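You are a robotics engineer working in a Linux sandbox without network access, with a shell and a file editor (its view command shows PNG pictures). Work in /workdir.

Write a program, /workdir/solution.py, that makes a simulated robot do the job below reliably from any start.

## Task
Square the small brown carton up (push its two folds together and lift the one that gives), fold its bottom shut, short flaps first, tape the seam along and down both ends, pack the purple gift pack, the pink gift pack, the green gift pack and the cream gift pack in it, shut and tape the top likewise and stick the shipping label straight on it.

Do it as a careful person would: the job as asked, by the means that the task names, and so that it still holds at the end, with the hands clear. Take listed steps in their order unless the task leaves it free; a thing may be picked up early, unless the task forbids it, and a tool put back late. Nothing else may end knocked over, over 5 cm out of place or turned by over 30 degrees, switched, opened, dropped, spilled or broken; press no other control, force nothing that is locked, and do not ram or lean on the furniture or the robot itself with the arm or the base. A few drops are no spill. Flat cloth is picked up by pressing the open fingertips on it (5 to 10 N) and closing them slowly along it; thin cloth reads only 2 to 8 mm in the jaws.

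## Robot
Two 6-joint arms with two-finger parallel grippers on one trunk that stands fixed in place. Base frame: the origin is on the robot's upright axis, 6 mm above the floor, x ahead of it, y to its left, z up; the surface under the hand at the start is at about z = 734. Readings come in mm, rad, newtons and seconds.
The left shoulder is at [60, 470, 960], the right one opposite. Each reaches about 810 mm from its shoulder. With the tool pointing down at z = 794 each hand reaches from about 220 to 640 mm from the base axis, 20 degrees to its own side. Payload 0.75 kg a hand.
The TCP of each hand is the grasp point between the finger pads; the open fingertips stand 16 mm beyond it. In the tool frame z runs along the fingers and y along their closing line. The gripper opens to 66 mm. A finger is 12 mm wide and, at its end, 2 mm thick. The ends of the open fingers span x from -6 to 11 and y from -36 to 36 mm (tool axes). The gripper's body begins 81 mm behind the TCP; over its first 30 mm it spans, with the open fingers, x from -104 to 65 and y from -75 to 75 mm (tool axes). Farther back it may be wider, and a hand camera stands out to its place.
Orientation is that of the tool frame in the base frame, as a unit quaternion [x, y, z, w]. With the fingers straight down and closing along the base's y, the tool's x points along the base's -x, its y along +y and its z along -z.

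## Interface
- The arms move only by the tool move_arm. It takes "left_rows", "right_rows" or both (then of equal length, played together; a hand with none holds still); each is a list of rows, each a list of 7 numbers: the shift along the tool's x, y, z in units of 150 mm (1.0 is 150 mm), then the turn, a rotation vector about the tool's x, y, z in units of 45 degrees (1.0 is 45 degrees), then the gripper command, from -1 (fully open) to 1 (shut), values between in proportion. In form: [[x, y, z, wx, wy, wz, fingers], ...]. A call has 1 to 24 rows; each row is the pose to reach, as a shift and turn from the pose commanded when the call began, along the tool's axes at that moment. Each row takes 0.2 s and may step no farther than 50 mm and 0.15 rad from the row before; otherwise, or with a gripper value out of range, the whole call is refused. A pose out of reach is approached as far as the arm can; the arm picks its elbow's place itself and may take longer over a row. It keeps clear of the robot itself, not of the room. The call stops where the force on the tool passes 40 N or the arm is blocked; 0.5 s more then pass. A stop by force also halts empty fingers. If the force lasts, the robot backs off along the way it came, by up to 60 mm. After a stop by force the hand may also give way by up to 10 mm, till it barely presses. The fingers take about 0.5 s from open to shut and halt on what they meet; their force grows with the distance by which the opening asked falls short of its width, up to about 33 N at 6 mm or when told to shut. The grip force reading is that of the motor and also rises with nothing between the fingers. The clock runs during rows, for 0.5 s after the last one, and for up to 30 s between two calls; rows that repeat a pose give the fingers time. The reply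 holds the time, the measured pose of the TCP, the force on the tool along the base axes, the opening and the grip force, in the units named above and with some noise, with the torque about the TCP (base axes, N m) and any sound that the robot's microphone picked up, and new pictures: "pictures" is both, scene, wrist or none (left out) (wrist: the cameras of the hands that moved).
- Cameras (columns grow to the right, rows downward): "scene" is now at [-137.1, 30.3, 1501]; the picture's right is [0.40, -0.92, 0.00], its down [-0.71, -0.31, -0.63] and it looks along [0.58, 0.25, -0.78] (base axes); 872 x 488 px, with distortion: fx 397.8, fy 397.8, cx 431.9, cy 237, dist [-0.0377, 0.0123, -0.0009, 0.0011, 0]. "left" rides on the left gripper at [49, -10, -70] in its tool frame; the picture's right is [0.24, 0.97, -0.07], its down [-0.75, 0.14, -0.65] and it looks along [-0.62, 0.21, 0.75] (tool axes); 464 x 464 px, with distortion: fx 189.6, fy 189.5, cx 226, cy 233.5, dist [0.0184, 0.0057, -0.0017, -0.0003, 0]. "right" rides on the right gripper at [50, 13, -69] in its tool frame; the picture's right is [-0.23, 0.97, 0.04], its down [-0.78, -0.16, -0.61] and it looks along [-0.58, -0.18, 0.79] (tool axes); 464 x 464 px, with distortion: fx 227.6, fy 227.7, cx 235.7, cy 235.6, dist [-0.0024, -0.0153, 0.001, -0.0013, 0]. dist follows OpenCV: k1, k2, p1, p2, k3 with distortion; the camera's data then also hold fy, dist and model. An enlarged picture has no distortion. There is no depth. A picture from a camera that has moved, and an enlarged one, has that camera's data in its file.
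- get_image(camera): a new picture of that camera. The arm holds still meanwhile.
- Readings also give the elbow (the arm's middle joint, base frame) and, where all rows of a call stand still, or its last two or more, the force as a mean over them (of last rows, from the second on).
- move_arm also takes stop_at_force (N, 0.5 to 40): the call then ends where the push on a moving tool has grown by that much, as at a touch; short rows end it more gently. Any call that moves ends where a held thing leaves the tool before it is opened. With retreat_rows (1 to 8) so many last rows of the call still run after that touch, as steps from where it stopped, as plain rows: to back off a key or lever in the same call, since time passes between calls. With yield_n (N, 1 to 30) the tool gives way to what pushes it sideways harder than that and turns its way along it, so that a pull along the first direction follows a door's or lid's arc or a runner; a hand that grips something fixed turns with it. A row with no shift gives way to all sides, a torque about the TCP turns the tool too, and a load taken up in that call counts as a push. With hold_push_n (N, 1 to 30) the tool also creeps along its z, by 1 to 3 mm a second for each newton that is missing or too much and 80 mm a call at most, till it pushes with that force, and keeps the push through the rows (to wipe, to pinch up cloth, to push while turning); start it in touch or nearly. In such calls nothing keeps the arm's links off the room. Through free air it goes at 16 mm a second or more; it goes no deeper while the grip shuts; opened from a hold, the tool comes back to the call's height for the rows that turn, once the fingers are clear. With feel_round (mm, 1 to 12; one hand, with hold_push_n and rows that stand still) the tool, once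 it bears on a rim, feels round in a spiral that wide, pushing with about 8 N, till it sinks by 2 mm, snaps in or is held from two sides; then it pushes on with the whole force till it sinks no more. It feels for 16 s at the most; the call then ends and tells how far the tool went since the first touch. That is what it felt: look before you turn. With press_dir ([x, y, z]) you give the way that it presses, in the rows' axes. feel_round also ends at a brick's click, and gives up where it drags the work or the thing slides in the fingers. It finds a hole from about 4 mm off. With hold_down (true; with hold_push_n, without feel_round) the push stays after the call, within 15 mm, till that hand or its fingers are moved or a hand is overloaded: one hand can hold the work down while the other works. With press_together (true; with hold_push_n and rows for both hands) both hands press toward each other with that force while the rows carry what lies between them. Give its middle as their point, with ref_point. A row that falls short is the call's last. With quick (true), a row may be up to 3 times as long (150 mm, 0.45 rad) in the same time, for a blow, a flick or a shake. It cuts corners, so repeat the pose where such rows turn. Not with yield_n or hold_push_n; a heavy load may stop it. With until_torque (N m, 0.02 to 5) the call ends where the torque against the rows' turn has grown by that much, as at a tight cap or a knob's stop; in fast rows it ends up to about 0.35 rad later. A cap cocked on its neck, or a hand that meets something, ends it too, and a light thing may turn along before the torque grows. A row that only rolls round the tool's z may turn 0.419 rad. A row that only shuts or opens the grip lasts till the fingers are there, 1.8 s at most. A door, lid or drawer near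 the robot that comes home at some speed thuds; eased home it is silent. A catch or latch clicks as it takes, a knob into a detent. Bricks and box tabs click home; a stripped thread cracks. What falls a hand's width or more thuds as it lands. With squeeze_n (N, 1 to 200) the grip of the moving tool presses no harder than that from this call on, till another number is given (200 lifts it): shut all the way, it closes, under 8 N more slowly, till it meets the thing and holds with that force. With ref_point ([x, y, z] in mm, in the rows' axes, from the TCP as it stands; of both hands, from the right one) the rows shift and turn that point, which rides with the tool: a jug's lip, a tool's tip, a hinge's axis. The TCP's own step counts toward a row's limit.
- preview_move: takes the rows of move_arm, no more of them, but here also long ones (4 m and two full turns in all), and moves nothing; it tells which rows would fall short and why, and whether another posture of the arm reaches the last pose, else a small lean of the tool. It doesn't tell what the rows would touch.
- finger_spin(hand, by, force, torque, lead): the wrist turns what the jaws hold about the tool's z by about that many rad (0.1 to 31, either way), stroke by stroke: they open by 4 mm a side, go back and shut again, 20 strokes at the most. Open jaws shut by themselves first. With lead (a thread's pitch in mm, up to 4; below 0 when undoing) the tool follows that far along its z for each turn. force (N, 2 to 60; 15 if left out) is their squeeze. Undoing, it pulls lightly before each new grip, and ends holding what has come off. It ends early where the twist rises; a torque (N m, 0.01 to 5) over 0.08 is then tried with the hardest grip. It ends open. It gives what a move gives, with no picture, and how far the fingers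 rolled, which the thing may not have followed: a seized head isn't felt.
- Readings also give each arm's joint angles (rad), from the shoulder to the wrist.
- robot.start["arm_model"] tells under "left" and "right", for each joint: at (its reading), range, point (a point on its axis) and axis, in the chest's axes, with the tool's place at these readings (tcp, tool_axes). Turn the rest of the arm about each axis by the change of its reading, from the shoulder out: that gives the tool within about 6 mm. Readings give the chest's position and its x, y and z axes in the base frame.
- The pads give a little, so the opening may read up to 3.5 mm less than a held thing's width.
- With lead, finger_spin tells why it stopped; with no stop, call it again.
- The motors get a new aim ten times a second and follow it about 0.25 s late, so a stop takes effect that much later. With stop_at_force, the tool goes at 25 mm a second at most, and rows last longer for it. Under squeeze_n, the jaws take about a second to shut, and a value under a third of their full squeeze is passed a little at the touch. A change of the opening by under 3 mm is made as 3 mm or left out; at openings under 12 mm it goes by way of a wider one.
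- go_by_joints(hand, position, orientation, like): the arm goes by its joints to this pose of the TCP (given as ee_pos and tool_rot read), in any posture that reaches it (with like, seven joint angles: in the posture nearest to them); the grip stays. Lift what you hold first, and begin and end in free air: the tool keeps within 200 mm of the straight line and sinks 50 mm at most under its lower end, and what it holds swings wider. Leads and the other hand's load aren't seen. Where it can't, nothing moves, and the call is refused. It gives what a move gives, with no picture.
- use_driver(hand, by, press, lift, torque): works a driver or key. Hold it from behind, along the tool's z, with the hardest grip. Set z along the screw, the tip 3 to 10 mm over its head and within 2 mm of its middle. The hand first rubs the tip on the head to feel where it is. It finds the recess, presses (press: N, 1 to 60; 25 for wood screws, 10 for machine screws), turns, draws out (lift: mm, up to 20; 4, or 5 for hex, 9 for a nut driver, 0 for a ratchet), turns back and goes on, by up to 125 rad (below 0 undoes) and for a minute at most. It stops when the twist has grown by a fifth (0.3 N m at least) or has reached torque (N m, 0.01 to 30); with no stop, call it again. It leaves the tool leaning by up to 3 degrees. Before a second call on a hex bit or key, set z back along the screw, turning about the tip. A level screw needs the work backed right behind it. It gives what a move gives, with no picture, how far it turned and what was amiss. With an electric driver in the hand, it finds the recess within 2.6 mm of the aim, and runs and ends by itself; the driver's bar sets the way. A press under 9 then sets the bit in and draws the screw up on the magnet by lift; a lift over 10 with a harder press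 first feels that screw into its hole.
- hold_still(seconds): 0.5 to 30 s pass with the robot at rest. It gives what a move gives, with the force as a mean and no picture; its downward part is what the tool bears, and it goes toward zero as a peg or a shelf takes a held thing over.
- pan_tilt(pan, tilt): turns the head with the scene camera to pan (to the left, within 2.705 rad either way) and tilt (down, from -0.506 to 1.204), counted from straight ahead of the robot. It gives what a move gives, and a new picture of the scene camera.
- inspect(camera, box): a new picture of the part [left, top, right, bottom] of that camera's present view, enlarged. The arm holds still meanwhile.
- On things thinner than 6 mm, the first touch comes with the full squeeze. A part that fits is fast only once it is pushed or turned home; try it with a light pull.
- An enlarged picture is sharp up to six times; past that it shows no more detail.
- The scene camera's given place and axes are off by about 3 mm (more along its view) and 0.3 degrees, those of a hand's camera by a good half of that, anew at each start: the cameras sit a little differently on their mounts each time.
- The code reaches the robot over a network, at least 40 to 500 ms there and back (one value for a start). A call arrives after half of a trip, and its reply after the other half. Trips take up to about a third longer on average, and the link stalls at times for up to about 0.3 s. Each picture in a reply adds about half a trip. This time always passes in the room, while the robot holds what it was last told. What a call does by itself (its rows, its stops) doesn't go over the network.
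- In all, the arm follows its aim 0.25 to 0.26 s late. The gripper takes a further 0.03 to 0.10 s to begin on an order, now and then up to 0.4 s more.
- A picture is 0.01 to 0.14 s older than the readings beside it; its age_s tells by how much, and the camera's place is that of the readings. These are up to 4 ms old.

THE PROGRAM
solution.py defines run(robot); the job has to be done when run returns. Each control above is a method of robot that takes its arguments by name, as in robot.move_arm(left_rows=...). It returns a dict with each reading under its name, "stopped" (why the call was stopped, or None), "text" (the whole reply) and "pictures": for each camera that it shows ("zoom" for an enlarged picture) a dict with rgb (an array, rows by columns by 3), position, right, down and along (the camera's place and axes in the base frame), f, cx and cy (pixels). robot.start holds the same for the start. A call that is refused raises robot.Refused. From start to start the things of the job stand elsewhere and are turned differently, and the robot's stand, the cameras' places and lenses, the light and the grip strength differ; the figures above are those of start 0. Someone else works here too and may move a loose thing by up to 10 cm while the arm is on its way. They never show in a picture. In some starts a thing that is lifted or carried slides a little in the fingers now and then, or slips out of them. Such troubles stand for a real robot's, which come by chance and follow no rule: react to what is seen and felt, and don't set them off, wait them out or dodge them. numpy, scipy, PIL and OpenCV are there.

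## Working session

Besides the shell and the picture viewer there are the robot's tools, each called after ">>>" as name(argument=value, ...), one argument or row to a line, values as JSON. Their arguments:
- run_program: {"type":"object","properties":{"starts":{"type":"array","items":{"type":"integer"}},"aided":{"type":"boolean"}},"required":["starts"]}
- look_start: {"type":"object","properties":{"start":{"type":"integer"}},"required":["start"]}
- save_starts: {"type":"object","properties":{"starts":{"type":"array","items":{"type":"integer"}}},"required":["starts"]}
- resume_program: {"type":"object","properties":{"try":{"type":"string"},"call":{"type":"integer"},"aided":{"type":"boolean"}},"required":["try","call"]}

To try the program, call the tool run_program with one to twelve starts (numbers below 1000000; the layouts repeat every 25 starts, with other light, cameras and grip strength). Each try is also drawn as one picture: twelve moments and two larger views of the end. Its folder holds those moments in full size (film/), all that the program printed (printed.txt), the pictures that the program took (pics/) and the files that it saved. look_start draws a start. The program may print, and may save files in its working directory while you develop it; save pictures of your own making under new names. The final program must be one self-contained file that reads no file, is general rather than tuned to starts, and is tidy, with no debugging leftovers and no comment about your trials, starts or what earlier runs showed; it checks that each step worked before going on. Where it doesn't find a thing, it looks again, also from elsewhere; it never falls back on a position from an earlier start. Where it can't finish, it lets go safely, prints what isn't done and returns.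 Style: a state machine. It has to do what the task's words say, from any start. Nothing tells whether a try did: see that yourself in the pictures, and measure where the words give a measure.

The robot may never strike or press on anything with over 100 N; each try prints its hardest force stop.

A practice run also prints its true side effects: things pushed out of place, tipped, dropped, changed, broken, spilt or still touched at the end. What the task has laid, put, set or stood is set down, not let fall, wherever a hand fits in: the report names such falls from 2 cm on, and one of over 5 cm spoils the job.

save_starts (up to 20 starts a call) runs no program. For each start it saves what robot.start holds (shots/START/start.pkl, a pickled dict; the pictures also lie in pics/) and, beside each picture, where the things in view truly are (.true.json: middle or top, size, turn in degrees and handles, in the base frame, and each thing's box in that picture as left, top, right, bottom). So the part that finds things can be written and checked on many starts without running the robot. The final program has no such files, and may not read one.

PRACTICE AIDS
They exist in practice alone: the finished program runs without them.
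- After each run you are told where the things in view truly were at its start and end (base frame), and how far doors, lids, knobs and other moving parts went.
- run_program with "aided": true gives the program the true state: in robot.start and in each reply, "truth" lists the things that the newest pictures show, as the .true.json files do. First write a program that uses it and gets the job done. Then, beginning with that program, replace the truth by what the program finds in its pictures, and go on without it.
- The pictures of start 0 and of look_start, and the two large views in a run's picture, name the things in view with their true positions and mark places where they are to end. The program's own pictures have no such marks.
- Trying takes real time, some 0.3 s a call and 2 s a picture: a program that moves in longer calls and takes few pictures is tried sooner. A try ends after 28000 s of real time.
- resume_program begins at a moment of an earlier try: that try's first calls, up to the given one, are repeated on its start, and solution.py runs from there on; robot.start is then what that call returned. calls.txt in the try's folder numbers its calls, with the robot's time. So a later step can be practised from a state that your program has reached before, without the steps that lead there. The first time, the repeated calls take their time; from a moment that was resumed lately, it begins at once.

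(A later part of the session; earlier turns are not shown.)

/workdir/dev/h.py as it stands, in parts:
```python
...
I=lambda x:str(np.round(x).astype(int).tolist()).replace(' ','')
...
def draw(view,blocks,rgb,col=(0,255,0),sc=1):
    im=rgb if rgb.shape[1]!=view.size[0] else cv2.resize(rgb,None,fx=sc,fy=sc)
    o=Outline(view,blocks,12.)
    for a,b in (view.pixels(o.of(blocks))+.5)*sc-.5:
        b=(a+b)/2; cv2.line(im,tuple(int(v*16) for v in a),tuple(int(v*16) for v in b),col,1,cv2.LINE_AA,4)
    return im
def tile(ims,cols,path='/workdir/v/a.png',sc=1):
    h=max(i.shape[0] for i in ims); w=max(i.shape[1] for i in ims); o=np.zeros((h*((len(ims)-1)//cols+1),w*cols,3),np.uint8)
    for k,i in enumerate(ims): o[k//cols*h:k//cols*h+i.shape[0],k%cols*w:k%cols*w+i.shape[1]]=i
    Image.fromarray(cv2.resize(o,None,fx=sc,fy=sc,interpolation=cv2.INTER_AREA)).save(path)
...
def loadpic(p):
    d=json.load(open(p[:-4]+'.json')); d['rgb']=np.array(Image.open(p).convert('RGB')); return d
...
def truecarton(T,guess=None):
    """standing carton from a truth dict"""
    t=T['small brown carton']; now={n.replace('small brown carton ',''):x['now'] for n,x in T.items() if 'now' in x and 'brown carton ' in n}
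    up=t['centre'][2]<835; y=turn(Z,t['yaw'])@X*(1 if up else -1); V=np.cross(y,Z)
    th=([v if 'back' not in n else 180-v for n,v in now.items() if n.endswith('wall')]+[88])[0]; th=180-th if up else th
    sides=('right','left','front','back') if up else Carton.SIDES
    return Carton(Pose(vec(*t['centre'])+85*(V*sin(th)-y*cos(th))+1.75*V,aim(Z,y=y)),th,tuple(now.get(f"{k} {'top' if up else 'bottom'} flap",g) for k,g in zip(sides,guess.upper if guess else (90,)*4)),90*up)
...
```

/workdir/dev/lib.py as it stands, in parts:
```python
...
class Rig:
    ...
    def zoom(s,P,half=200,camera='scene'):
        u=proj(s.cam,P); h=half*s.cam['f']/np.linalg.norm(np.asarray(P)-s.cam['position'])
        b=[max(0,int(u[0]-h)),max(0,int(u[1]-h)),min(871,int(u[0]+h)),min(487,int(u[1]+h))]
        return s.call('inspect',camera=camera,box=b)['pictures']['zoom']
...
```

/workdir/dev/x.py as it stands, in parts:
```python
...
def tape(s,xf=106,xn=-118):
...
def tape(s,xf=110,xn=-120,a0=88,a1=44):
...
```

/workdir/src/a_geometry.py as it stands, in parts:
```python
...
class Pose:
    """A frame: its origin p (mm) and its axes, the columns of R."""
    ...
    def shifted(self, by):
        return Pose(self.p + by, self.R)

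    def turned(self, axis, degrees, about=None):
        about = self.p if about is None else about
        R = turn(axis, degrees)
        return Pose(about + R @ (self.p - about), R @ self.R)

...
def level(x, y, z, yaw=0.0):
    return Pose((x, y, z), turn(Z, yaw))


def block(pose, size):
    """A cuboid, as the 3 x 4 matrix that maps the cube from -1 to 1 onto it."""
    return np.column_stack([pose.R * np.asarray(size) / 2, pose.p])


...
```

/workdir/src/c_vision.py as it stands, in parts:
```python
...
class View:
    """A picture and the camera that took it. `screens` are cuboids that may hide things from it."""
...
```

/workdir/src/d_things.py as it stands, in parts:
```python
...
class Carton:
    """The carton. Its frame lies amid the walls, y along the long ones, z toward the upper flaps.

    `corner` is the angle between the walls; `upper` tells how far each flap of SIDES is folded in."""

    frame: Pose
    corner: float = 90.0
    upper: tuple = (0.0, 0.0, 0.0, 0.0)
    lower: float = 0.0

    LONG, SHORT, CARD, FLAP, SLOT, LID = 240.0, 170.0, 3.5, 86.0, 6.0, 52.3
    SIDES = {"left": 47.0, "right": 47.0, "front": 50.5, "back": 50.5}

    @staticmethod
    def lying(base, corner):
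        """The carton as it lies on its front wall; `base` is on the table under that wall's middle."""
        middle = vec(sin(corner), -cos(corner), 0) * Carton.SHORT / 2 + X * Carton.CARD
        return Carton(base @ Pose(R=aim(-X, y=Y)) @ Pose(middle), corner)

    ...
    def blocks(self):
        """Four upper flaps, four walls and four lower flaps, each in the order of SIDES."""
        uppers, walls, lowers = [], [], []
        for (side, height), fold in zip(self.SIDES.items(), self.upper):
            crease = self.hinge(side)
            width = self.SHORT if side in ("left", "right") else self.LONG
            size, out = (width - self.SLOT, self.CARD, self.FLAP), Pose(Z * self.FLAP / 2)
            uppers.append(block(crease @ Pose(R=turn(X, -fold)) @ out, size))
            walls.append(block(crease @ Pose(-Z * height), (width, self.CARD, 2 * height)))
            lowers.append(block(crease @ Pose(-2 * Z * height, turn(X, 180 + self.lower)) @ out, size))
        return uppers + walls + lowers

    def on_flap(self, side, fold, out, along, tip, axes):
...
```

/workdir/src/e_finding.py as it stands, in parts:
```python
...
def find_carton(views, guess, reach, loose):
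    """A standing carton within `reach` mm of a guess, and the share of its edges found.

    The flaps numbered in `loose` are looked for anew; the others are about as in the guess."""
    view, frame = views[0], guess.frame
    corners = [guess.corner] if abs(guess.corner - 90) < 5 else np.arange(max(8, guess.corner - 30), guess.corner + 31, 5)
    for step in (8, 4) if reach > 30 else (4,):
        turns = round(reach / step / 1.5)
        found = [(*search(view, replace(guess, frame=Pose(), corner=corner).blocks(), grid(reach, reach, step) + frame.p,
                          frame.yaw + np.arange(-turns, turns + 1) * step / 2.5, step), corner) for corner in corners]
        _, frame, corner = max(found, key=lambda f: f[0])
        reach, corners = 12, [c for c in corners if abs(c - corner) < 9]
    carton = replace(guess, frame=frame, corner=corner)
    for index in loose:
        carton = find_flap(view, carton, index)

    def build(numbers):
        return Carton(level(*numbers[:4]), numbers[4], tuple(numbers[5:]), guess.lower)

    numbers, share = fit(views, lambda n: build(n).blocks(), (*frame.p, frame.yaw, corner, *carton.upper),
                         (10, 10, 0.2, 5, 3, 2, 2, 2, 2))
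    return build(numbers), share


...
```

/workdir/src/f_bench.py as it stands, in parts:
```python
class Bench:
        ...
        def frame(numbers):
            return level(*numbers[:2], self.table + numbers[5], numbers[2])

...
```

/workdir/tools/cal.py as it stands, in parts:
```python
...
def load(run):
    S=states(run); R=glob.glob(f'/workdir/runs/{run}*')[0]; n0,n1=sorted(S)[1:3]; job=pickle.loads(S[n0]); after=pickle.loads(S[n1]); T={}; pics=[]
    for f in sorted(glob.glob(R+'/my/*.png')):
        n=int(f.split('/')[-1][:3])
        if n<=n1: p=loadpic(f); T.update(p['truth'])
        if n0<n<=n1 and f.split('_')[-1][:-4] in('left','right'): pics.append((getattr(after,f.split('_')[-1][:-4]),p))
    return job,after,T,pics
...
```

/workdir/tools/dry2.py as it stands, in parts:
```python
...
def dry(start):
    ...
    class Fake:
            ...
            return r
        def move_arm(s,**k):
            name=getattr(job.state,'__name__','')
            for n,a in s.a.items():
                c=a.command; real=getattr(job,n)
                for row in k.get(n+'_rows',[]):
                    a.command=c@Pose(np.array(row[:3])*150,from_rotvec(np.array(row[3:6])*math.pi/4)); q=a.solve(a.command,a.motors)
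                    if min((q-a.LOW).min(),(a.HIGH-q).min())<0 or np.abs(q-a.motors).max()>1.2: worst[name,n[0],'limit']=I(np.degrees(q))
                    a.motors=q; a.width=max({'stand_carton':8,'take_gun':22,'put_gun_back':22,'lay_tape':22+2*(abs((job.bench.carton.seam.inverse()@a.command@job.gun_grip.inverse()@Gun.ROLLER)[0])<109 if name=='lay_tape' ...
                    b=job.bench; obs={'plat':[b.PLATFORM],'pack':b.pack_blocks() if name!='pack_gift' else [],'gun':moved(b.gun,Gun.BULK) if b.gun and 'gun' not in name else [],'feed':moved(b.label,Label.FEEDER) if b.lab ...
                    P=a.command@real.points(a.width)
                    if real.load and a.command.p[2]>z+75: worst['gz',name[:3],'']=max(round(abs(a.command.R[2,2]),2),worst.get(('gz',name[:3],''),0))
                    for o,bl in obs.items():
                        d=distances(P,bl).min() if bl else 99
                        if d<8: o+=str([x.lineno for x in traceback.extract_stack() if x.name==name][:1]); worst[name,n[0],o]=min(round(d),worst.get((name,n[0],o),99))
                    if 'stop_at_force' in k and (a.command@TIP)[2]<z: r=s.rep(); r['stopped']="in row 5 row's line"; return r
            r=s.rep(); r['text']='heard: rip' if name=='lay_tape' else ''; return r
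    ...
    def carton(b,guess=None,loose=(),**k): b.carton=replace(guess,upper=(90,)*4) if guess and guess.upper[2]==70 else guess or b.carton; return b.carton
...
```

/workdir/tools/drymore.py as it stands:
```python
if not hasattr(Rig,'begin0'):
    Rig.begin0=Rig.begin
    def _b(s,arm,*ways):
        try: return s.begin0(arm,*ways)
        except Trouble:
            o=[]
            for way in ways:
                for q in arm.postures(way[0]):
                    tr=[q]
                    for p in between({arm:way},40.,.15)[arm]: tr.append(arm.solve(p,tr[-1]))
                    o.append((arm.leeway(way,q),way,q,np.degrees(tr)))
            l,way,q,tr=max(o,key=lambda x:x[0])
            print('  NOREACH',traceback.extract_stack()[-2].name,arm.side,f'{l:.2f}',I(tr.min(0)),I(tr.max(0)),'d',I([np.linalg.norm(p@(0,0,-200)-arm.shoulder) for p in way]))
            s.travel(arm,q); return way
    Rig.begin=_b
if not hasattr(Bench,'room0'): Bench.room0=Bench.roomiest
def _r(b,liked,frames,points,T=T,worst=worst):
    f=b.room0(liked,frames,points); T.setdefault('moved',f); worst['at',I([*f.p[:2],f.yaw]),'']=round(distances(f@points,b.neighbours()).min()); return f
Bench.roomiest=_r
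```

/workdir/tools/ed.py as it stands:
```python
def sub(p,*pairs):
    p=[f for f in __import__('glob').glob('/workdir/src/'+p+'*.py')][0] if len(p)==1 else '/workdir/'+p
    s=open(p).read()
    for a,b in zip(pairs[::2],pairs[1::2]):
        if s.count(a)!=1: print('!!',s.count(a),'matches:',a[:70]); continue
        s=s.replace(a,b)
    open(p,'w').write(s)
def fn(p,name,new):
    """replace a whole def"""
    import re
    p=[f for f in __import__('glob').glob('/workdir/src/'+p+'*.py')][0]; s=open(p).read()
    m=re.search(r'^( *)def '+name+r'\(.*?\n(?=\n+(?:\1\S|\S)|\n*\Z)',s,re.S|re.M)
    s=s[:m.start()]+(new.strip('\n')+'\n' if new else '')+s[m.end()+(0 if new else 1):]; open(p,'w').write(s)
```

View /workdir/v/a.png

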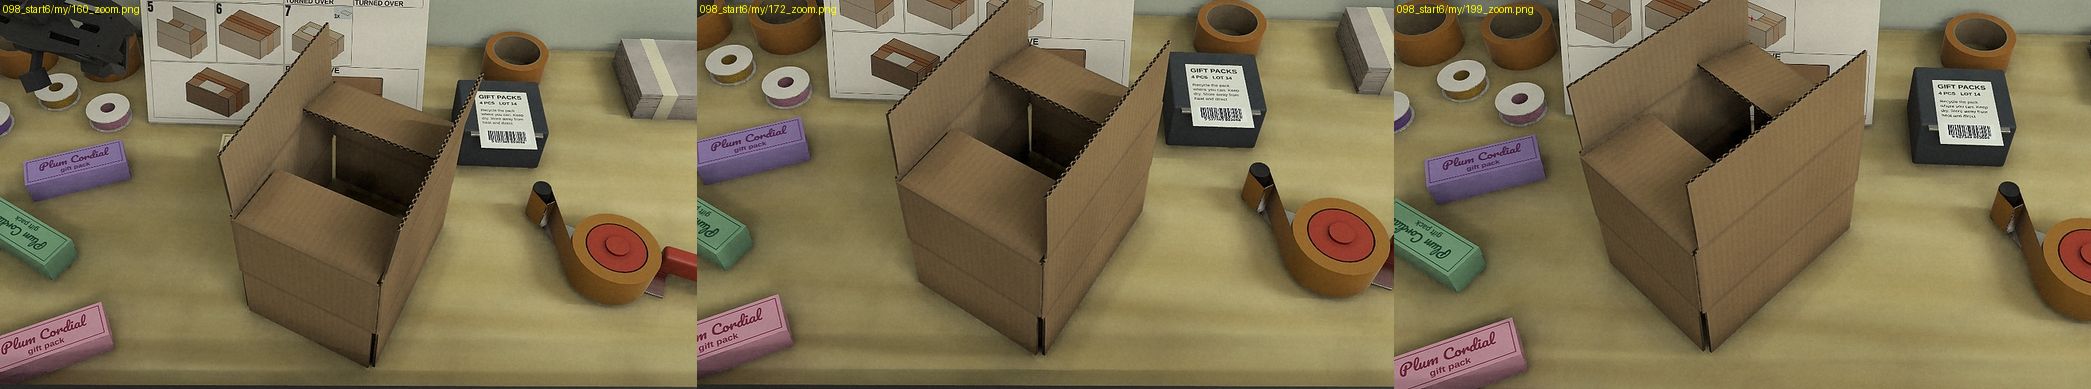

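```bash
cd /workdir; grep -h -E "check_bottom_short|turn_carton|fold_top_flaps" runs/09[5-8]*/out.txt | grep "^@" | sed 's/ERR [^ ]* [^ ]* [^ ]*//g' | cut -c1-150
```

```text
@113 check_bottom_short_flaps F6 0s #116C0.72[94,94,-2,-1]  [1,1,0,0]
@116 turn_carton F12 1s #117C0.73  [1,2,0,0] #125C0.73  [1,1,0,0]
@112 check_bottom_short_flaps F13 0s #115C0.69[96,93,-3,0]
@115 turn_carton F12 1s #116C0.69 #124C0.67
@323 fold_top_flaps F13 1s #324C0.74[-2,2,-28,-26] #339C0.67[106,92,-28,-26] #354C0.69[90,89,80,-25]  [1,1,8,1]
@208 check_bottom_short_flaps F7 0s #211C0.70[95,95,-2,-1]
@211 turn_carton F14 1s #212C0.76 #220C0.70
@419 fold_top_flaps F14 1s #420C0.75[-1,1,-29,-26] #435C0.69[105,82,-29,-27] #454C0.69[91,90,90,-27]
@138 check_bottom_short_flaps F14 0s #141C0.70[98,95,-3,0]  [3,-1,0,0]
@141 turn_carton F10 1s #142C0.70  [2,-1,0,0] #150C0.67
@139 check_bottom_short_flaps F14 0s #142C0.71[94,93,-2,-1]
@142 turn_carton F14 1s #143C0.70 #151C0.67
@370 fold_top_flaps F16 1s #371C0.73[-1,2,-28,-25]  [-1,0,-2,1] #385C0.66[104,84,-28,-25] #398C0.68[90,90,81,-25]
@136 check_bottom_short_flaps F15 1s #139C0.77[92,93,-5,-3]  [1,1,0,0]
@139 turn_carton F13 1s #140C0.75  [1,1,0,0] #148C0.70  [0,0,0,0]
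@137 check_bottom_short_flaps F13 0s #140C0.68[91,81,-2,-1]
@150 check_bottom_short_flaps F14 0s #153C0.69[98,86,-3,-1]  [1,-11,0,0]
@153 turn_carton F14 1s #154C0.69  [1,-12,0,0] #162C0.64  [0,-11,0,0]
@390 fold_top_flaps F16 1s #391C0.67[-1,1,-30,-27] #405C0.61[102,83,-30,-25] #422C0.55[90,90,89,-25]
@138 check_bottom_short_flaps F12 0s #141C0.76[98,95,-2,-1]
@141 turn_carton F14 1s #142C0.75 #150C0.73
@353 fold_top_flaps F13 1s #354C0.75[-1,2,-29,-26] #369C0.69[103,82,-29,-26] #388C0.71[90,90,86,-26]
@139 check_bottom_short_flaps F8 0s #142C0.71[98,94,-3,0]
@142 turn_carton F13 1s #143C0.67 #151C0.66
@357 fold_top_flaps F15 2s #358C0.70[1,1,-28,-25] #373C0.64[104,83,-28,-24] #391C0.66[90,90,85,-24]
@136 check_bottom_short_flaps F13 0s #139C0.74[99,99,-2,0]
@139 turn_carton F13 1s #140C0.74 #148C0.65
@134 check_bottom_short_flaps F14 0s #137C0.66[89,72,-4,-5]  [-9,-1,0,0]
@147 check_bottom_short_flaps F6 0s #150C0.77[94,92,-6,-5]  [1,0,0,0]
@150 turn_carton F11 1s #151C0.77  [1,0,0,0] #159C0.71  [0,13,-1,1]
@138 check_bottom_short_flaps F13 0s #141C0.69[98,94,-3,0]
@141 turn_carton F8 1s #142C0.70 #150C0.68
@378 fold_top_flaps F15 2s #379C0.68[-1,1,-30,-27] #393C0.63[101,83,-28,-27] #411C0.56[90,88,89,-28]
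```

```bash
cd /workdir && for r in 098_start6 096_start3 098_start7 098_start4; do echo $r; grep -E "L(29[0-9]|31[5-9]|320) move" runs/$r/full.txt | grep -E "L(293|31[6-9])" | sed 's/ q\[[^]]*\]//g;s/ move_arm//'; done; python3 - <<'EOF'
import json,glob
for r,ns in (('098_start6',(124,137,150,159)),('096_start3',(140,153)),('098_start7',(141,)),('098_start4',(139,))):
  for n in ns:
    j=json.load(open(f'/workdir/runs/{r}/my/{n}_zoom.json')); T=j['truth']
    print(r,n,[round(v,1) for v in j['shift']],T['small brown carton']['centre'],T['small brown carton']['yaw'],{k[19:]:t['now'] for k,t in T.items() if 'now' in t and 'top' not in k})
EOF
```

```text
098_start6
#132 L316 l p[401,80,932] F[-3,3,1] w0.0 r p[398,-60,932] F[-4,-5,3] w0.0
#133 L317 l p[398,112,902] F[5,-12,1] w0.0 r p[397,-91,906] F[4,12,2] w0.0
#134 L318 l p[404,71,1064] F[-6,8,-4] w0.0 r p[402,-50,1065] F[-7,-12,-5] w0.0
#145 L316 l p[401,88,928] F[-4,4,0] w0.0 r p[417,-55,929] F[-5,-6,1] w0.0
#146 L317 l p[398,117,902] F[5,-13,1] w0.0 r p[417,-84,906] F[5,11,3] w0.0
#147 L318 l p[404,77,1063] F[-7,8,-5] w0.0 r p[422,-41,1065] F[-4,-8,-3] w0.0
096_start3
#132 L293 l p[388,135,1012] F[-5,4,-4] w2.3 r p[371,-115,1009] F[-2,-3,-4] w2.5
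#133 L293 l p[391,131,1002] F[1,-2,2] w2.3 r p[369,-112,1000] F[2,3,2] w2.5
#135 L316 l p[411,68,968] F[6,-1,11] w39.1 r p[401,-42,969] F[3,1,14] w39.2
#136 L317 l p[400,79,927] F[-4,1,2] w0.0 r p[397,-58,927] F[-4,-3,1] w0.0
#137 L318 l p[398,111,897] F[6,-15,-1] w0.0 r p[397,-89,901] F[5,16,1] w0.0
#138 L319 l p[404,70,1060] F[-5,12,-4] w0.0 r p[401,-50,1060] F[-8,-14,-5] w0.0
098_start7
#136 L316 l p[401,80,922] F[-3,2,1] w0.0 r p[398,-58,924] F[-4,-4,2] w0.0
#137 L317 l p[399,112,893] F[5,-13,0] w0.0 r p[397,-90,897] F[5,13,1] w0.0
#138 L318 l p[403,69,1054] F[-7,8,-4] w0.0 r p[402,-50,1055] F[-6,-8,-4] w0.0
098_start4
#134 L316 l p[399,80,928] F[-3,2,2] w0.0 r p[398,-58,933] F[-3,-3,2] w0.0
#135 L317 l p[397,111,899] F[5,-15,0] w0.0 r p[396,-89,903] F[5,17,-1] w0.0
#136 L318 l p[404,69,1061] F[-6,8,-5] w0.0 r p[400,-48,1063] F[-7,-10,-5] w0.0
098_start6 124 [12.9, -5.8, -2.4] [366.0, 110.0, 884.0] -94.0 {'left bottom flap': 0.1, 'front bottom flap': 0.2, 'right bottom flap': 0.1, 'back bottom flap': 0.1, 'left wall': 14.6, 'right wall': 14.6, 'back wall': 165.4}
098_start6 137 [12.9, -5.8, -2.4] [296.0, 12.0, 884.0] -85.0 {'left wall': 87.7, 'left bottom flap': 97.7, 'right wall': 87.7, 'right bottom flap': 72.5}
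098_start6 150 [12.9, -5.8, -2.4] [297.0, 17.0, 884.0] -85.0 {'left wall': 87.7, 'left bottom flap': 92.9, 'right wall': 87.7}
098_start6 159 [12.9, -5.8, -2.4] [345.0, -98.0, 884.0] -26.0 {'back bottom flap': -3.4, 'back wall': 92.3, 'left bottom flap': 92.4, 'left wall': 87.7, 'right bottom flap': 75.6, 'front bottom flap': -6.2}Traceback (most recent call last):
  File "<stdin>", line 4, in <module>
FileNotFoundError: [Errno 2] No such file or directory: '/workdir/runs/096_start3/my/140_zoom.json'
```

```bash
cd /workdir && cat tools/dryall.sh; cat tools/dry2.py 2>/dev/null | head -70; ls tools shots; python3 - <<'EOF'
import json,glob,math
for s in range(12):
    f=glob.glob(f'/workdir/shots/{s}/**/*scene*.true.json',recursive=True)
    if not f: print(s,'none'); continue
    T=json.load(open(f[0])); T=T if isinstance(T,list) else T.get('things',T)
    print(s,*[f"{t['name'][:2]}({t['centre'][0]:.0f},{t['centre'][1]:.0f},{t['yaw']:.0f})" for t in T if 'centre' in t and ('gift pack' in t['name'] or t['name']=='small brown carton' or 'reel' in t['name'])])
EOF
```

```text
#!/bin/bash
cd /workdir; export OMP_NUM_THREADS=1 OPENBLAS_NUM_THREADS=1
(python3 tools/dry2.py 0 1 2 3 4 5 > /tmp/d1.txt 2>&1 & python3 tools/dry2.py 6 7 8 9 10 11 > /tmp/d2.txt 2>&1; wait); cat /tmp/d1.txt /tmp/d2.txt
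"""kinematic dry run of the whole job on saved layouts, with perception replaced by expectations"""
import sys,tempfile; sys.path.insert(0,'/workdir/dev'); from d import *
def dry(start):
    st=pickle.load(open(f'/workdir/shots/{start}/start.pkl','rb')); T={}
    for f in glob.glob(f'/workdir/runs/*_start{start}/my/00*scene.json')[-1:]: T.update(json.load(open(f)).get('truth',{}))
    for j in (0,25,50):
        for f in glob.glob(f'/workdir/shots/{start%25+j}/pics/*.true.json'): T.update({t['name']:t for t in json.load(open(f))['things']})
    T.setdefault('red tape gun',dict(centre=[450,-420,0],yaw=0)); z=T['small brown carton']['foot_top_z'][0]; out=[]; worst={}
    class Fake:
        Refused=KeyError; start=st; n=0
        def __init__(s): s.a={k:Arm(k,st) for k in('left','right')}
        def rep(s):
            s.n+=1; r=dict(stopped=None,text='time_s',pictures={k:st['pictures'].get(k,st['pictures']['scene']) for k in('scene','zoom','left','right')})
            for k,a in s.a.items(): r.update({k+'_ee_pos':a.command.p,k+'_tool_rot':Rotation.from_matrix(a.command.R).as_quat(),k+'_joint angles':np.insert(a.motors,2,0),k+'_force':[0,30 if k=='left' else -30,19] if getattr(job.state,'__name__','')!='open_carton' else [0,-12 if (job.bench.base.inverse()@(a.command@TIP))[1]>-280 else -5,19],k+'_width':a.width,k+'_wrist_torque':[0,0,0]})
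            return r
        def move_arm(s,**k):
            name=getattr(job.state,'__name__','')
            for n,a in s.a.items():
                c=a.command; real=getattr(job,n)
                for row in k.get(n+'_rows',[]):
                    a.command=c@Pose(np.array(row[:3])*150,from_rotvec(np.array(row[3:6])*math.pi/4)); q=a.solve(a.command,a.motors)
                    if min((q-a.LOW).min(),(a.HIGH-q).min())<0 or np.abs(q-a.motors).max()>1.2: worst[name,n[0],'limit']=I(np.degrees(q))
                    a.motors=q; a.width=max({'stand_carton':8,'take_gun':22,'put_gun_back':22,'lay_tape':22+2*(abs((job.bench.carton.seam.inverse()@a.command@job.gun_grip.inverse()@Gun.ROLLER)[0])<109 if name=='lay_tape' else 0),'pack_gift':job.bench.pack_size[1],'square_carton':3,'turn_carton':3,'spread_flaps':3}.get(name,0),33-33*row[6])
                    b=job.bench; obs={'plat':[b.PLATFORM],'pack':b.pack_blocks() if name!='pack_gift' else [],'gun':moved(b.gun,Gun.BULK) if b.gun and 'gun' not in name else [],'feed':moved(b.label,Label.FEEDER) if b.label else [],'carton':b.carton.blocks() if name in('take_gun','put_gun_back','take_label','check_tape') and n=='right' or name=='pack_gift' and a.command.gap(b.carton.frame)[0]>100 else []}
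                    P=a.command@real.points(a.width)
                    if real.load and a.command.p[2]>z+75: worst['gz',name[:3],'']=max(round(abs(a.command.R[2,2]),2),worst.get(('gz',name[:3],''),0))
                    for o,bl in obs.items():
                        d=distances(P,bl).min() if bl else 99
                        if d<8: o+=str([x.lineno for x in traceback.extract_stack() if x.name==name][:1]); worst[name,n[0],o]=min(round(d),worst.get((name,n[0],o),99))
                    if 'stop_at_force' in k and (a.command@TIP)[2]<z: r=s.rep(); r['stopped']="in row 5 row's line"; return r
            r=s.rep(); r['text']='heard: rip' if name=='lay_tape' else ''; return r
        def go_by_joints(s,hand,position,orientation,like=None):
            worst[getattr(job.state,'__name__',''),hand[0],'swing']=''; a=s.a[hand]; a.command=Pose(position,Rotation.from_quat(orientation).as_matrix()); a.motors=a.solve(a.command,np.delete(like,2)); return s.rep()
        def __getattr__(s,n): return lambda **k:s.rep()
    Arm.droop=lambda s,q:(np.zeros(6),np.zeros(6))
    def flat(b,measure_table=0): t=T['small brown carton']; b.base=T.get('moved') or level(*t['centre'][:2],z,t['yaw']+90); b.table=z; b.carton=Carton.lying(b.base,2)
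    def lying(b): b.carton=Carton.lying(b.base,20)
    def carton(b,guess=None,loose=(),**k): b.carton=replace(guess,upper=(90,)*4) if guess and guess.upper[2]==70 else guess or b.carton; return b.carton
    def pack(b,c): t=T[c+' gift pack']; b.packs[c]=level(*t['centre'][:2],z+t['size'][2],t['yaw']); return t['size']
    def gun(b): t=T['red tape gun']; b.gun=level(*t['centre'][:2],z+29,t['yaw'])@Pose((37,10,0))
    def label(b): t=T['shipping label']; b.label=level(*t['centre'],t['yaw']+90)
    Bench.see_flat_carton,Bench.see_lying_carton,Bench.see_carton,Bench.see_pack,Bench.see_gun,Bench.see_label=flat,lying,carton,pack,gun,label
    h.label_stands_out=lambda *a:0; h.find_stuck_label=lambda v,p:(p,1); h.find_tape=lambda v,f,p:np.ones((3,2),bool); View.unprinted=lambda v,p:v; h.slide=lambda v,s,f,*a:(f,1); h.find_held=lambda v,s,f,*a:(f,1); h.calibrate=lambda *a:({},np.zeros(3),1); h.camera_offset=lambda *a:np.zeros(3)
    exec(os.environ.get('DRY',''),globals(),locals())
    if os.path.exists('/workdir/tools/drymore.py'): exec(open('/workdir/tools/drymore.py').read(),globals(),locals())
    f=Fake(); job=Job(f); job.TRIES=1; job.run()
    print(start,f.n,*[f'{a}/{b}/{c}:{v}' for (a,b,c),v in worst.items()],flush=True)
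for k in sys.argv[1:] or range(12): dry(int(k))
shots:
0
1
10
11
2
25
26
27
28
29
3
30
31
32
33
34
35
36
4
5
50
51
52
53
54
55
56
57
6
7
8
9

tools:
cal.py
cartons.py
dry.py
dry2.py
dryall.sh
drymore.py
ed.py
f.sh
finders.py
go.sh
j.py
k.py
last.py
lay.py
mont.py
o.sh
op.py
s.py
show.py
sur.py
sur2.py
truepose.py
v.sh
0 sm(398,157,-92) pu(483,373,-100) pi(607,362,-56) gr(389,376,70) cr(292,419,89)
1 sm(378,60,-99) pu(364,347,-127) pi(479,327,-82) gr(597,325,-115) cr(710,328,-96)
2 sm(434,166,-103) pu(564,496,-74) pi(241,331,102) gr(319,455,98) cr(480,399,46)
3 sm(440,53,-102) pu(334,389,-87) pi(662,220,-79) gr(549,341,-75) cr(423,346,-83)
4 sm(349,58,-74) pu(294,342,-81) pi(384,307,-93) gr(513,172,-79) cr(592,333,-57)
5 sm(456,94,-96) pu(474,351,89) pi(366,351,92) gr(558,314,-84) cr(667,352,-129)
6 sm(354,74,-92) pu(530,365,-71) pi(256,331,-67) gr(412,406,58) cr(561,96,-92)
7 sm(364,170,-86) pu(247,386,-74) pi(539,482,85) gr(560,296,-101) cr(409,393,-30) pi(642,483,-82)
8 sm(396,60,-76) pu(262,321,-103) pi(352,308,-78) gr(598,334,-50) cr(468,358,-102) pi(660,396,-86)
9 sm(338,129,-91) pu(581,419,-73) pi(378,424,-78) gr(467,422,-95) cr(271,407,70) pi(669,466,-130)
10 sm(459,102,-90) pu(666,204,-91) pi(570,388,-126) gr(426,408,-95) cr(287,374,-97)
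11 sm(387,170,-61) pu(467,467,86) pi(399,444,-90) gr(555,512,-95) cr(280,416,-89)
```

```bash
cd /workdir && cat tools/drymore.py; cat > tools/moved.py <<'EOF'
import json,glob,sys,numpy as np
for R in sorted(sum((glob.glob(f'/workdir/runs/{r}*') for r in sys.argv[1:]),[])):
    last={}; o=[]
    for f in sorted(glob.glob(R+'/my/*.json')):
        j=json.load(open(f)); st=j.get('state','')
        for n,t in j.get('truth',{}).items():
            if 'centre' not in t or ('carton' in n and (n!='small brown carton' or st not in('survey','calibrate_arms'))): continue
            c=np.array(t['centre'])
            if n in last and 8<np.linalg.norm(c-last[n]) and abs(c[2]-last[n][2])<1.5 and not('pack' in n and abs(c[1])<140) and st not in('take_gun','stick_label'): o.append(f"{f.split('/')[-1][:3]}:{st[:8]}:{n[:6]}{(c-last[n])[:2].astype(int).tolist()}")
            last[n]=c
    print(R.split('/')[-1],*o)
EOF
python3 tools/moved.py 085 086 092 095 096 098
```

```text
if not hasattr(Rig,'begin0'):
    Rig.begin0=Rig.begin
    def _b(s,arm,*ways):
        try: return s.begin0(arm,*ways)
        except Trouble:
            o=[]
            for way in ways:
                for q in arm.postures(way[0]):
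                    tr=[q]
                    for p in between({arm:way},40.,.15)[arm]: tr.append(arm.solve(p,tr[-1]))
                    o.append((arm.leeway(way,q),way,q,np.degrees(tr)))
            l,way,q,tr=max(o,key=lambda x:x[0])
            print('  NOREACH',traceback.extract_stack()[-2].name,arm.side,f'{l:.2f}',I(tr.min(0)),I(tr.max(0)),'d',I([np.linalg.norm(p@(0,0,-200)-arm.shoulder) for p in way]))
            s.travel(arm,q); return way
    Rig.begin=_b
if not hasattr(Bench,'room0'): Bench.room0=Bench.roomiest
def _r(b,liked,frames,points,T=T,worst=worst):
    f=b.room0(liked,frames,points); T.setdefault('moved',f); worst['at',I([*f.p[:2],f.yaw]),'']=round(distances(f@points,b.neighbours()).min()); return f
Bench.roomiest=_r
085_start1
086_start1
086_start4 142:check_op:red ta[-2, -11]
092_start0
092_start1
092_start4 097:check_op:pink g[-1, 11] 106:check_st:pink g[-1, 39]
095_start0
095_start1
095_start2 088:check_op:red ta[7, -8] 406:pack_gif:roll o[2, -128] 548:take_lab:roll o[27, -650]
096_start3
096_start5 349:pack_gif:cream [-10, -1] 496:take_lab:roll o[-78, -782]
096_start6
096_start7 357:pack_gif:roll o[5, -126]
096_start8 486:take_lab:roll o[13, -814]
098_start3 489:take_lab:roll o[8, -657]
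098_start4 112:check_op:pink g[-1, 9] 121:check_st:pink g[-4, 26]
098_start6
098_start7 344:pack_gif:roll o[5, -126] 506:take_lab:roll o[52, -651]
098_start9
```

```bash
cd /workdir && for r in 098_start3 098_start7 096_start5 096_start8 095_start2; do grep -E "^@[0-9]+ (check_tape|clear_feeder|stick_label|check_label|flip_carton)" runs/$r/out.txt | cut -c1-220; done
```

```text
@232 check_tape F13 3s #233C0.49[90,90,26,66] ERR [3,-2,0] yaw0.2 th-0.2 [0,0,-64,0] #234C0.45[90,90,24,66] ERR [3,-2,0] yaw0.2 th-0.3 [0,0,-66,0] #235T========= #235T=# #239T=#
@241 flip_carton F20 1s #242C0.52
@462 check_tape F12 1s #463C0.51[89,90,26,65] ERR [7,-4,1] yaw-0.4 th-0.9 [0,0,0,0] #464T========= #464T=# #468T=#
@470 clear_feeder F16 4s #471C0.55 ERR [6,-4,1] yaw-0.2 th-1.7 [0,0,0,0] #475C0.50 #476C0.23 ERR [-67,19,1] yaw22.3 th4.3 [0,0,-2,-1] #483C0.44 ERR [6,-26,1] yaw0.2 th-0.4 [0,0,0,-2] #484C0.38 ERR [1,22,1] yaw-0.1 th-0.1
@495 stick_label F10 3s #496C0.43 ERR [6,-26,1] yaw0.3 th-0.6 [0,0,-1,-2] #497C0.40 ERR [1,22,1] yaw-0.0 th-0.1 [-1,0,-5,0] #499C0.48 #500C0.29 ERR [-77,11,1] yaw1.3 th1.9 [0,0,0,-1]
@501 stick_label F11 2s #502C0.48 #503C0.23 ERR [-53,14,1] yaw0.6 th1.6 [-1,-1,3,0] #505C0.54
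@517 check_label F0 0s #518C0.57 #519S0.84[3,-2,1] #519X0.61 #519X0.84[5,3,0]yaw0.2
@259 check_tape F10 1s #260C0.54[90,89,25,66] ERR [2,1,-2] yaw0.1 th0.3 [0,0,-65,0] #261T========= #261T=# #265T=#
@267 flip_carton F27 1s #268C0.54
@479 check_tape F13 1s #480C0.54[90,89,29,65] #481T========= #481T=# #485T=#
@487 clear_feeder F20 2s #488C0.52 #492C0.55 #499C0.46 ERR [-1,24,-1] yaw-0.3 th-0.1 [0,0,0,1] #500C0.43 ERR [-1,24,-1] yaw-0.1 th-0.3 [0,0,0,1]
@512 stick_label F12 2s #513C0.48 #514C0.47 #516C0.51
@527 check_label F0 2s #528C0.49 #529C0.44 #530S0.84[0,0,-1] #530X0.65 #530X0.84[2,4,0]yaw2.2
@234 check_tape F14 1s #235C0.56[89,90,26,65] ERR [3,3,0] yaw0.5 th0.7 [0,0,-65,0] #236T========= #236T=# #240T=#
@242 flip_carton F23 1s #243C0.55
@471 check_tape F10 1s #472C0.54[90,89,118,65] #473T========= #473T=# #477T=#
@479 clear_feeder F18 1s #480C0.57 ERR [6,2,1] yaw0.1 th-1.1 [0,0,0,0] #484C0.60 #491C0.55
@502 stick_label F12 1s #503C0.58 #505C0.53
@516 check_label F0 0s #517C0.58 #518S0.84[3,2,0] #518X0.68 #518X0.84[5,2,0]yaw2.1
@234 check_tape F9 1s #235C0.61[90,90,27,63] #236T========= #236T=# #240T=#
@242 flip_carton F22 1s #243C0.64
@461 check_tape F9 1s #462C0.53[90,90,27,65] ERR [7,0,3] yaw0.4 th-1.3 [0,0,0,0] #463T========= #463T=# #467T=#
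@469 clear_feeder F15 1s #470C0.59 ERR [5,0,3] yaw0.7 th-2.2 [0,0,0,0] #474C0.56 #481C0.52
@492 stick_label F9 1s #493C0.54 #495C0.55
@506 check_label F0 0s #507C0.64 #508S0.84[3,1,2] #508X0.69 #508X0.84[-6,1,0]yaw-0.1
@300 check_tape F10 1s #301C0.61[90,88,26,65] #302T========= #302T=# #305T=#
@307 flip_carton F23 1s #308C0.66
@524 check_tape F12 1s #525C0.57[90,90,27,64] ERR [7,0,-1] yaw0.2 th-1.1 [0,0,0,0] #526T========= #526T=# #529T=#
@531 clear_feeder F13 1s #532C0.57 #536C0.55 #542C0.52
@554 stick_label F8 1s #555C0.56 #570C0.52
```

```bash
cd /workdir && cat > /tmp/a.py <<'EOF'
import sys; sys.path.insert(0,'/workdir/dev')
from d import *
ims=[]
for f in ('098_start3/my/233','098_start3/my/483','098_start7/my/499','096_start8/my/470'):
    w=loadpic(f'runs/{f}_zoom.png'); ims.append(w['rgb'])
tile(ims,4,sc=0.85)
EOF
python3 /tmp/a.py
```

```text
(no output)
```

View /workdir/v/a.png

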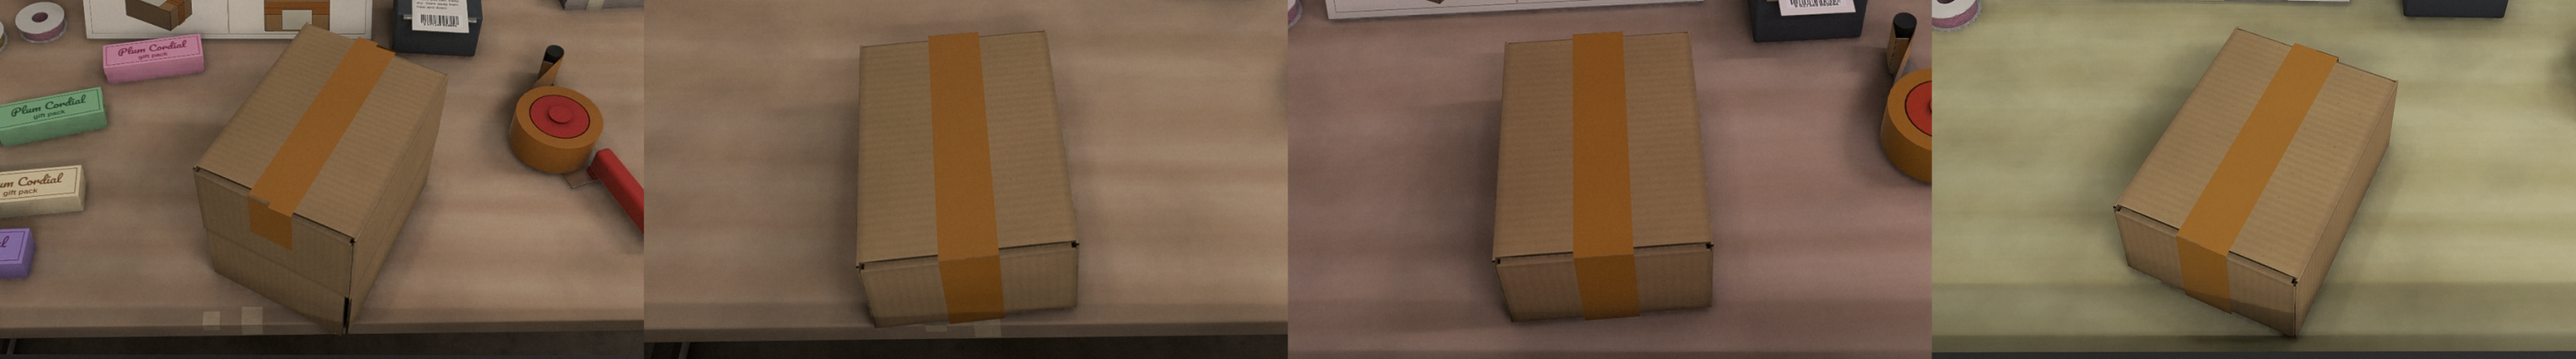

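```bash
cd /workdir && cat > /tmp/e.py <<'EOF'
import sys; sys.path.insert(0,'/workdir/tools')
from ed import *
sub('d','''`upper` tells how far each flap of SIDES is folded in."""''','''`upper` tells how far each flap of SIDES is folded in;
    `tape`, where there is some on the lid, how far it lies beside the seam and askew to it."""''',
"    lower: float = 0.0\n","    lower: float = 0.0\n    tape: tuple = ()\n",
"each in the order of SIDES.","each in the order of SIDES, and the tape.",
"        return uppers + walls + lowers\n","""        tape = [block(self.seam @ level(0, self.tape[0], 0, self.tape[1]), (self.LONG + 8, 48, 5))] if self.tape else []
        return uppers + walls + lowers + tape
""")
sub('e',"numbers[4], tuple(numbers[5:]), guess.lower)","numbers[4], tuple(numbers[5:9]), guess.lower, tuple(numbers[9:]))",
"corner, *carton.upper),\n                         (10, 10, 0.2, 5, 3, 2, 2, 2, 2))","corner, *carton.upper, *guess.tape),\n                         (10, 10, 0.2, 5, 3, 2, 2, 2, 2, 5, 2)[:9 + len(guess.tape)])")
EOF
python3 /tmp/e.py; cat > tools/taped.py <<'EOF'
import sys; sys.path.insert(0,'/workdir/dev')
from d import *
rng=np.random.default_rng(0); ims=[]
for run in sys.argv[1:]:
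    o=[]
    for f in sorted(glob.glob(f'/workdir/runs/{run}*/my/*zoom.png')):
        p=loadpic(f)
        if p['state'] not in('check_tape','clear_feeder','stick_label','check_label') or 'small brown carton' not in p['truth']: continue
        if any(np.abs(np.array(a['q'])-Arm.PARKED).max()>.3 for a in p['arms'].values()): continue
        t=truecarton(p['truth']); v=View(p,Pose(p['shift'])); g=replace(t,frame=t.frame.shifted((*rng.uniform(-12,12,2),0)).turned(Z,rng.uniform(-3,3)),upper=(90,)*4,corner=90)
        c,s=find_carton([v],replace(g,tape=(0,0)),24,()); x=f"{s:.2f}{I((c.frame.p-t.frame.p)[:2])}{I(c.tape)}"
        if p['state']=='check_tape': x+='/%.2f'%find_carton([v],replace(g,upper=(90,90,50,50)),24,(2,3))[1]
        o.append(x); ims.append(draw(v,c.blocks(),p['rgb']))
    print(run,*o)
tile(ims[::len(ims)//4][:4],2)
EOF
python3 tools/taped.py 098_start3 098_start7 096_start5 096_start8 095_start2 098_start4
```

```text
098_start3 0.59[3,-2][-1,0]/0.49 0.54[3,-2][-2,0]/0.45 0.61[3,-2][-1,0]/0.51 0.63[7,-3][-1,0]/0.33 0.63[7,-3][-1,0]/0.29 0.62[7,-3][-1,0] 0.65[4,-2][0,0] 0.56[5,-2][0,0] 0.73[4,-2][-1,0] 0.72[3,-2][-1,0]
098_start7 0.66[0,0][-1,-1]/0.34 0.64[1,1][-1,0]/0.27 0.70[3,-1][-1,-1]/0.33 0.69[3,-1][-1,-1]/0.29 0.73[3,-1][-1,0] 0.63[0,0][0,-1] 0.63[0,0][0,0] 0.61[0,-1][0,-1] 0.64[1,-1][0,-1] 0.69[0,-1][0,-1]
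096_start5 0.68[3,3][-1,0]/0.56 0.67[3,3][-1,0]/0.57 0.70[6,2][-1,0]/0.38 0.68[6,2][-1,0]/0.41 0.69[6,2][-1,0] 0.66[4,2][0,0] 0.67[4,2][0,-1] 0.64[3,2][0,0]
096_start8 0.70[4,1][-1,0]/0.59 0.70[4,1][-1,0]/0.60 0.66[8,0][-1,0]/0.30 0.65[8,0][-1,0]/0.29 0.67[8,0][-1,0] 0.60[4,1][0,0] 0.63[4,1][0,0] 0.70[4,1][0,0]
095_start2 0.73[2,3][-1,0]/0.58 0.73[2,3][-1,0]/0.59 0.71[5,1][-1,0]/0.32 0.71[5,1][-1,0]/0.31 0.73[4,1][-1,0] 0.74[1,3][0,0] 0.74[2,2][0,0]
098_start4 0.67[-2,3][-1,0]/0.53 0.70[-2,3][-1,0]/0.54
```

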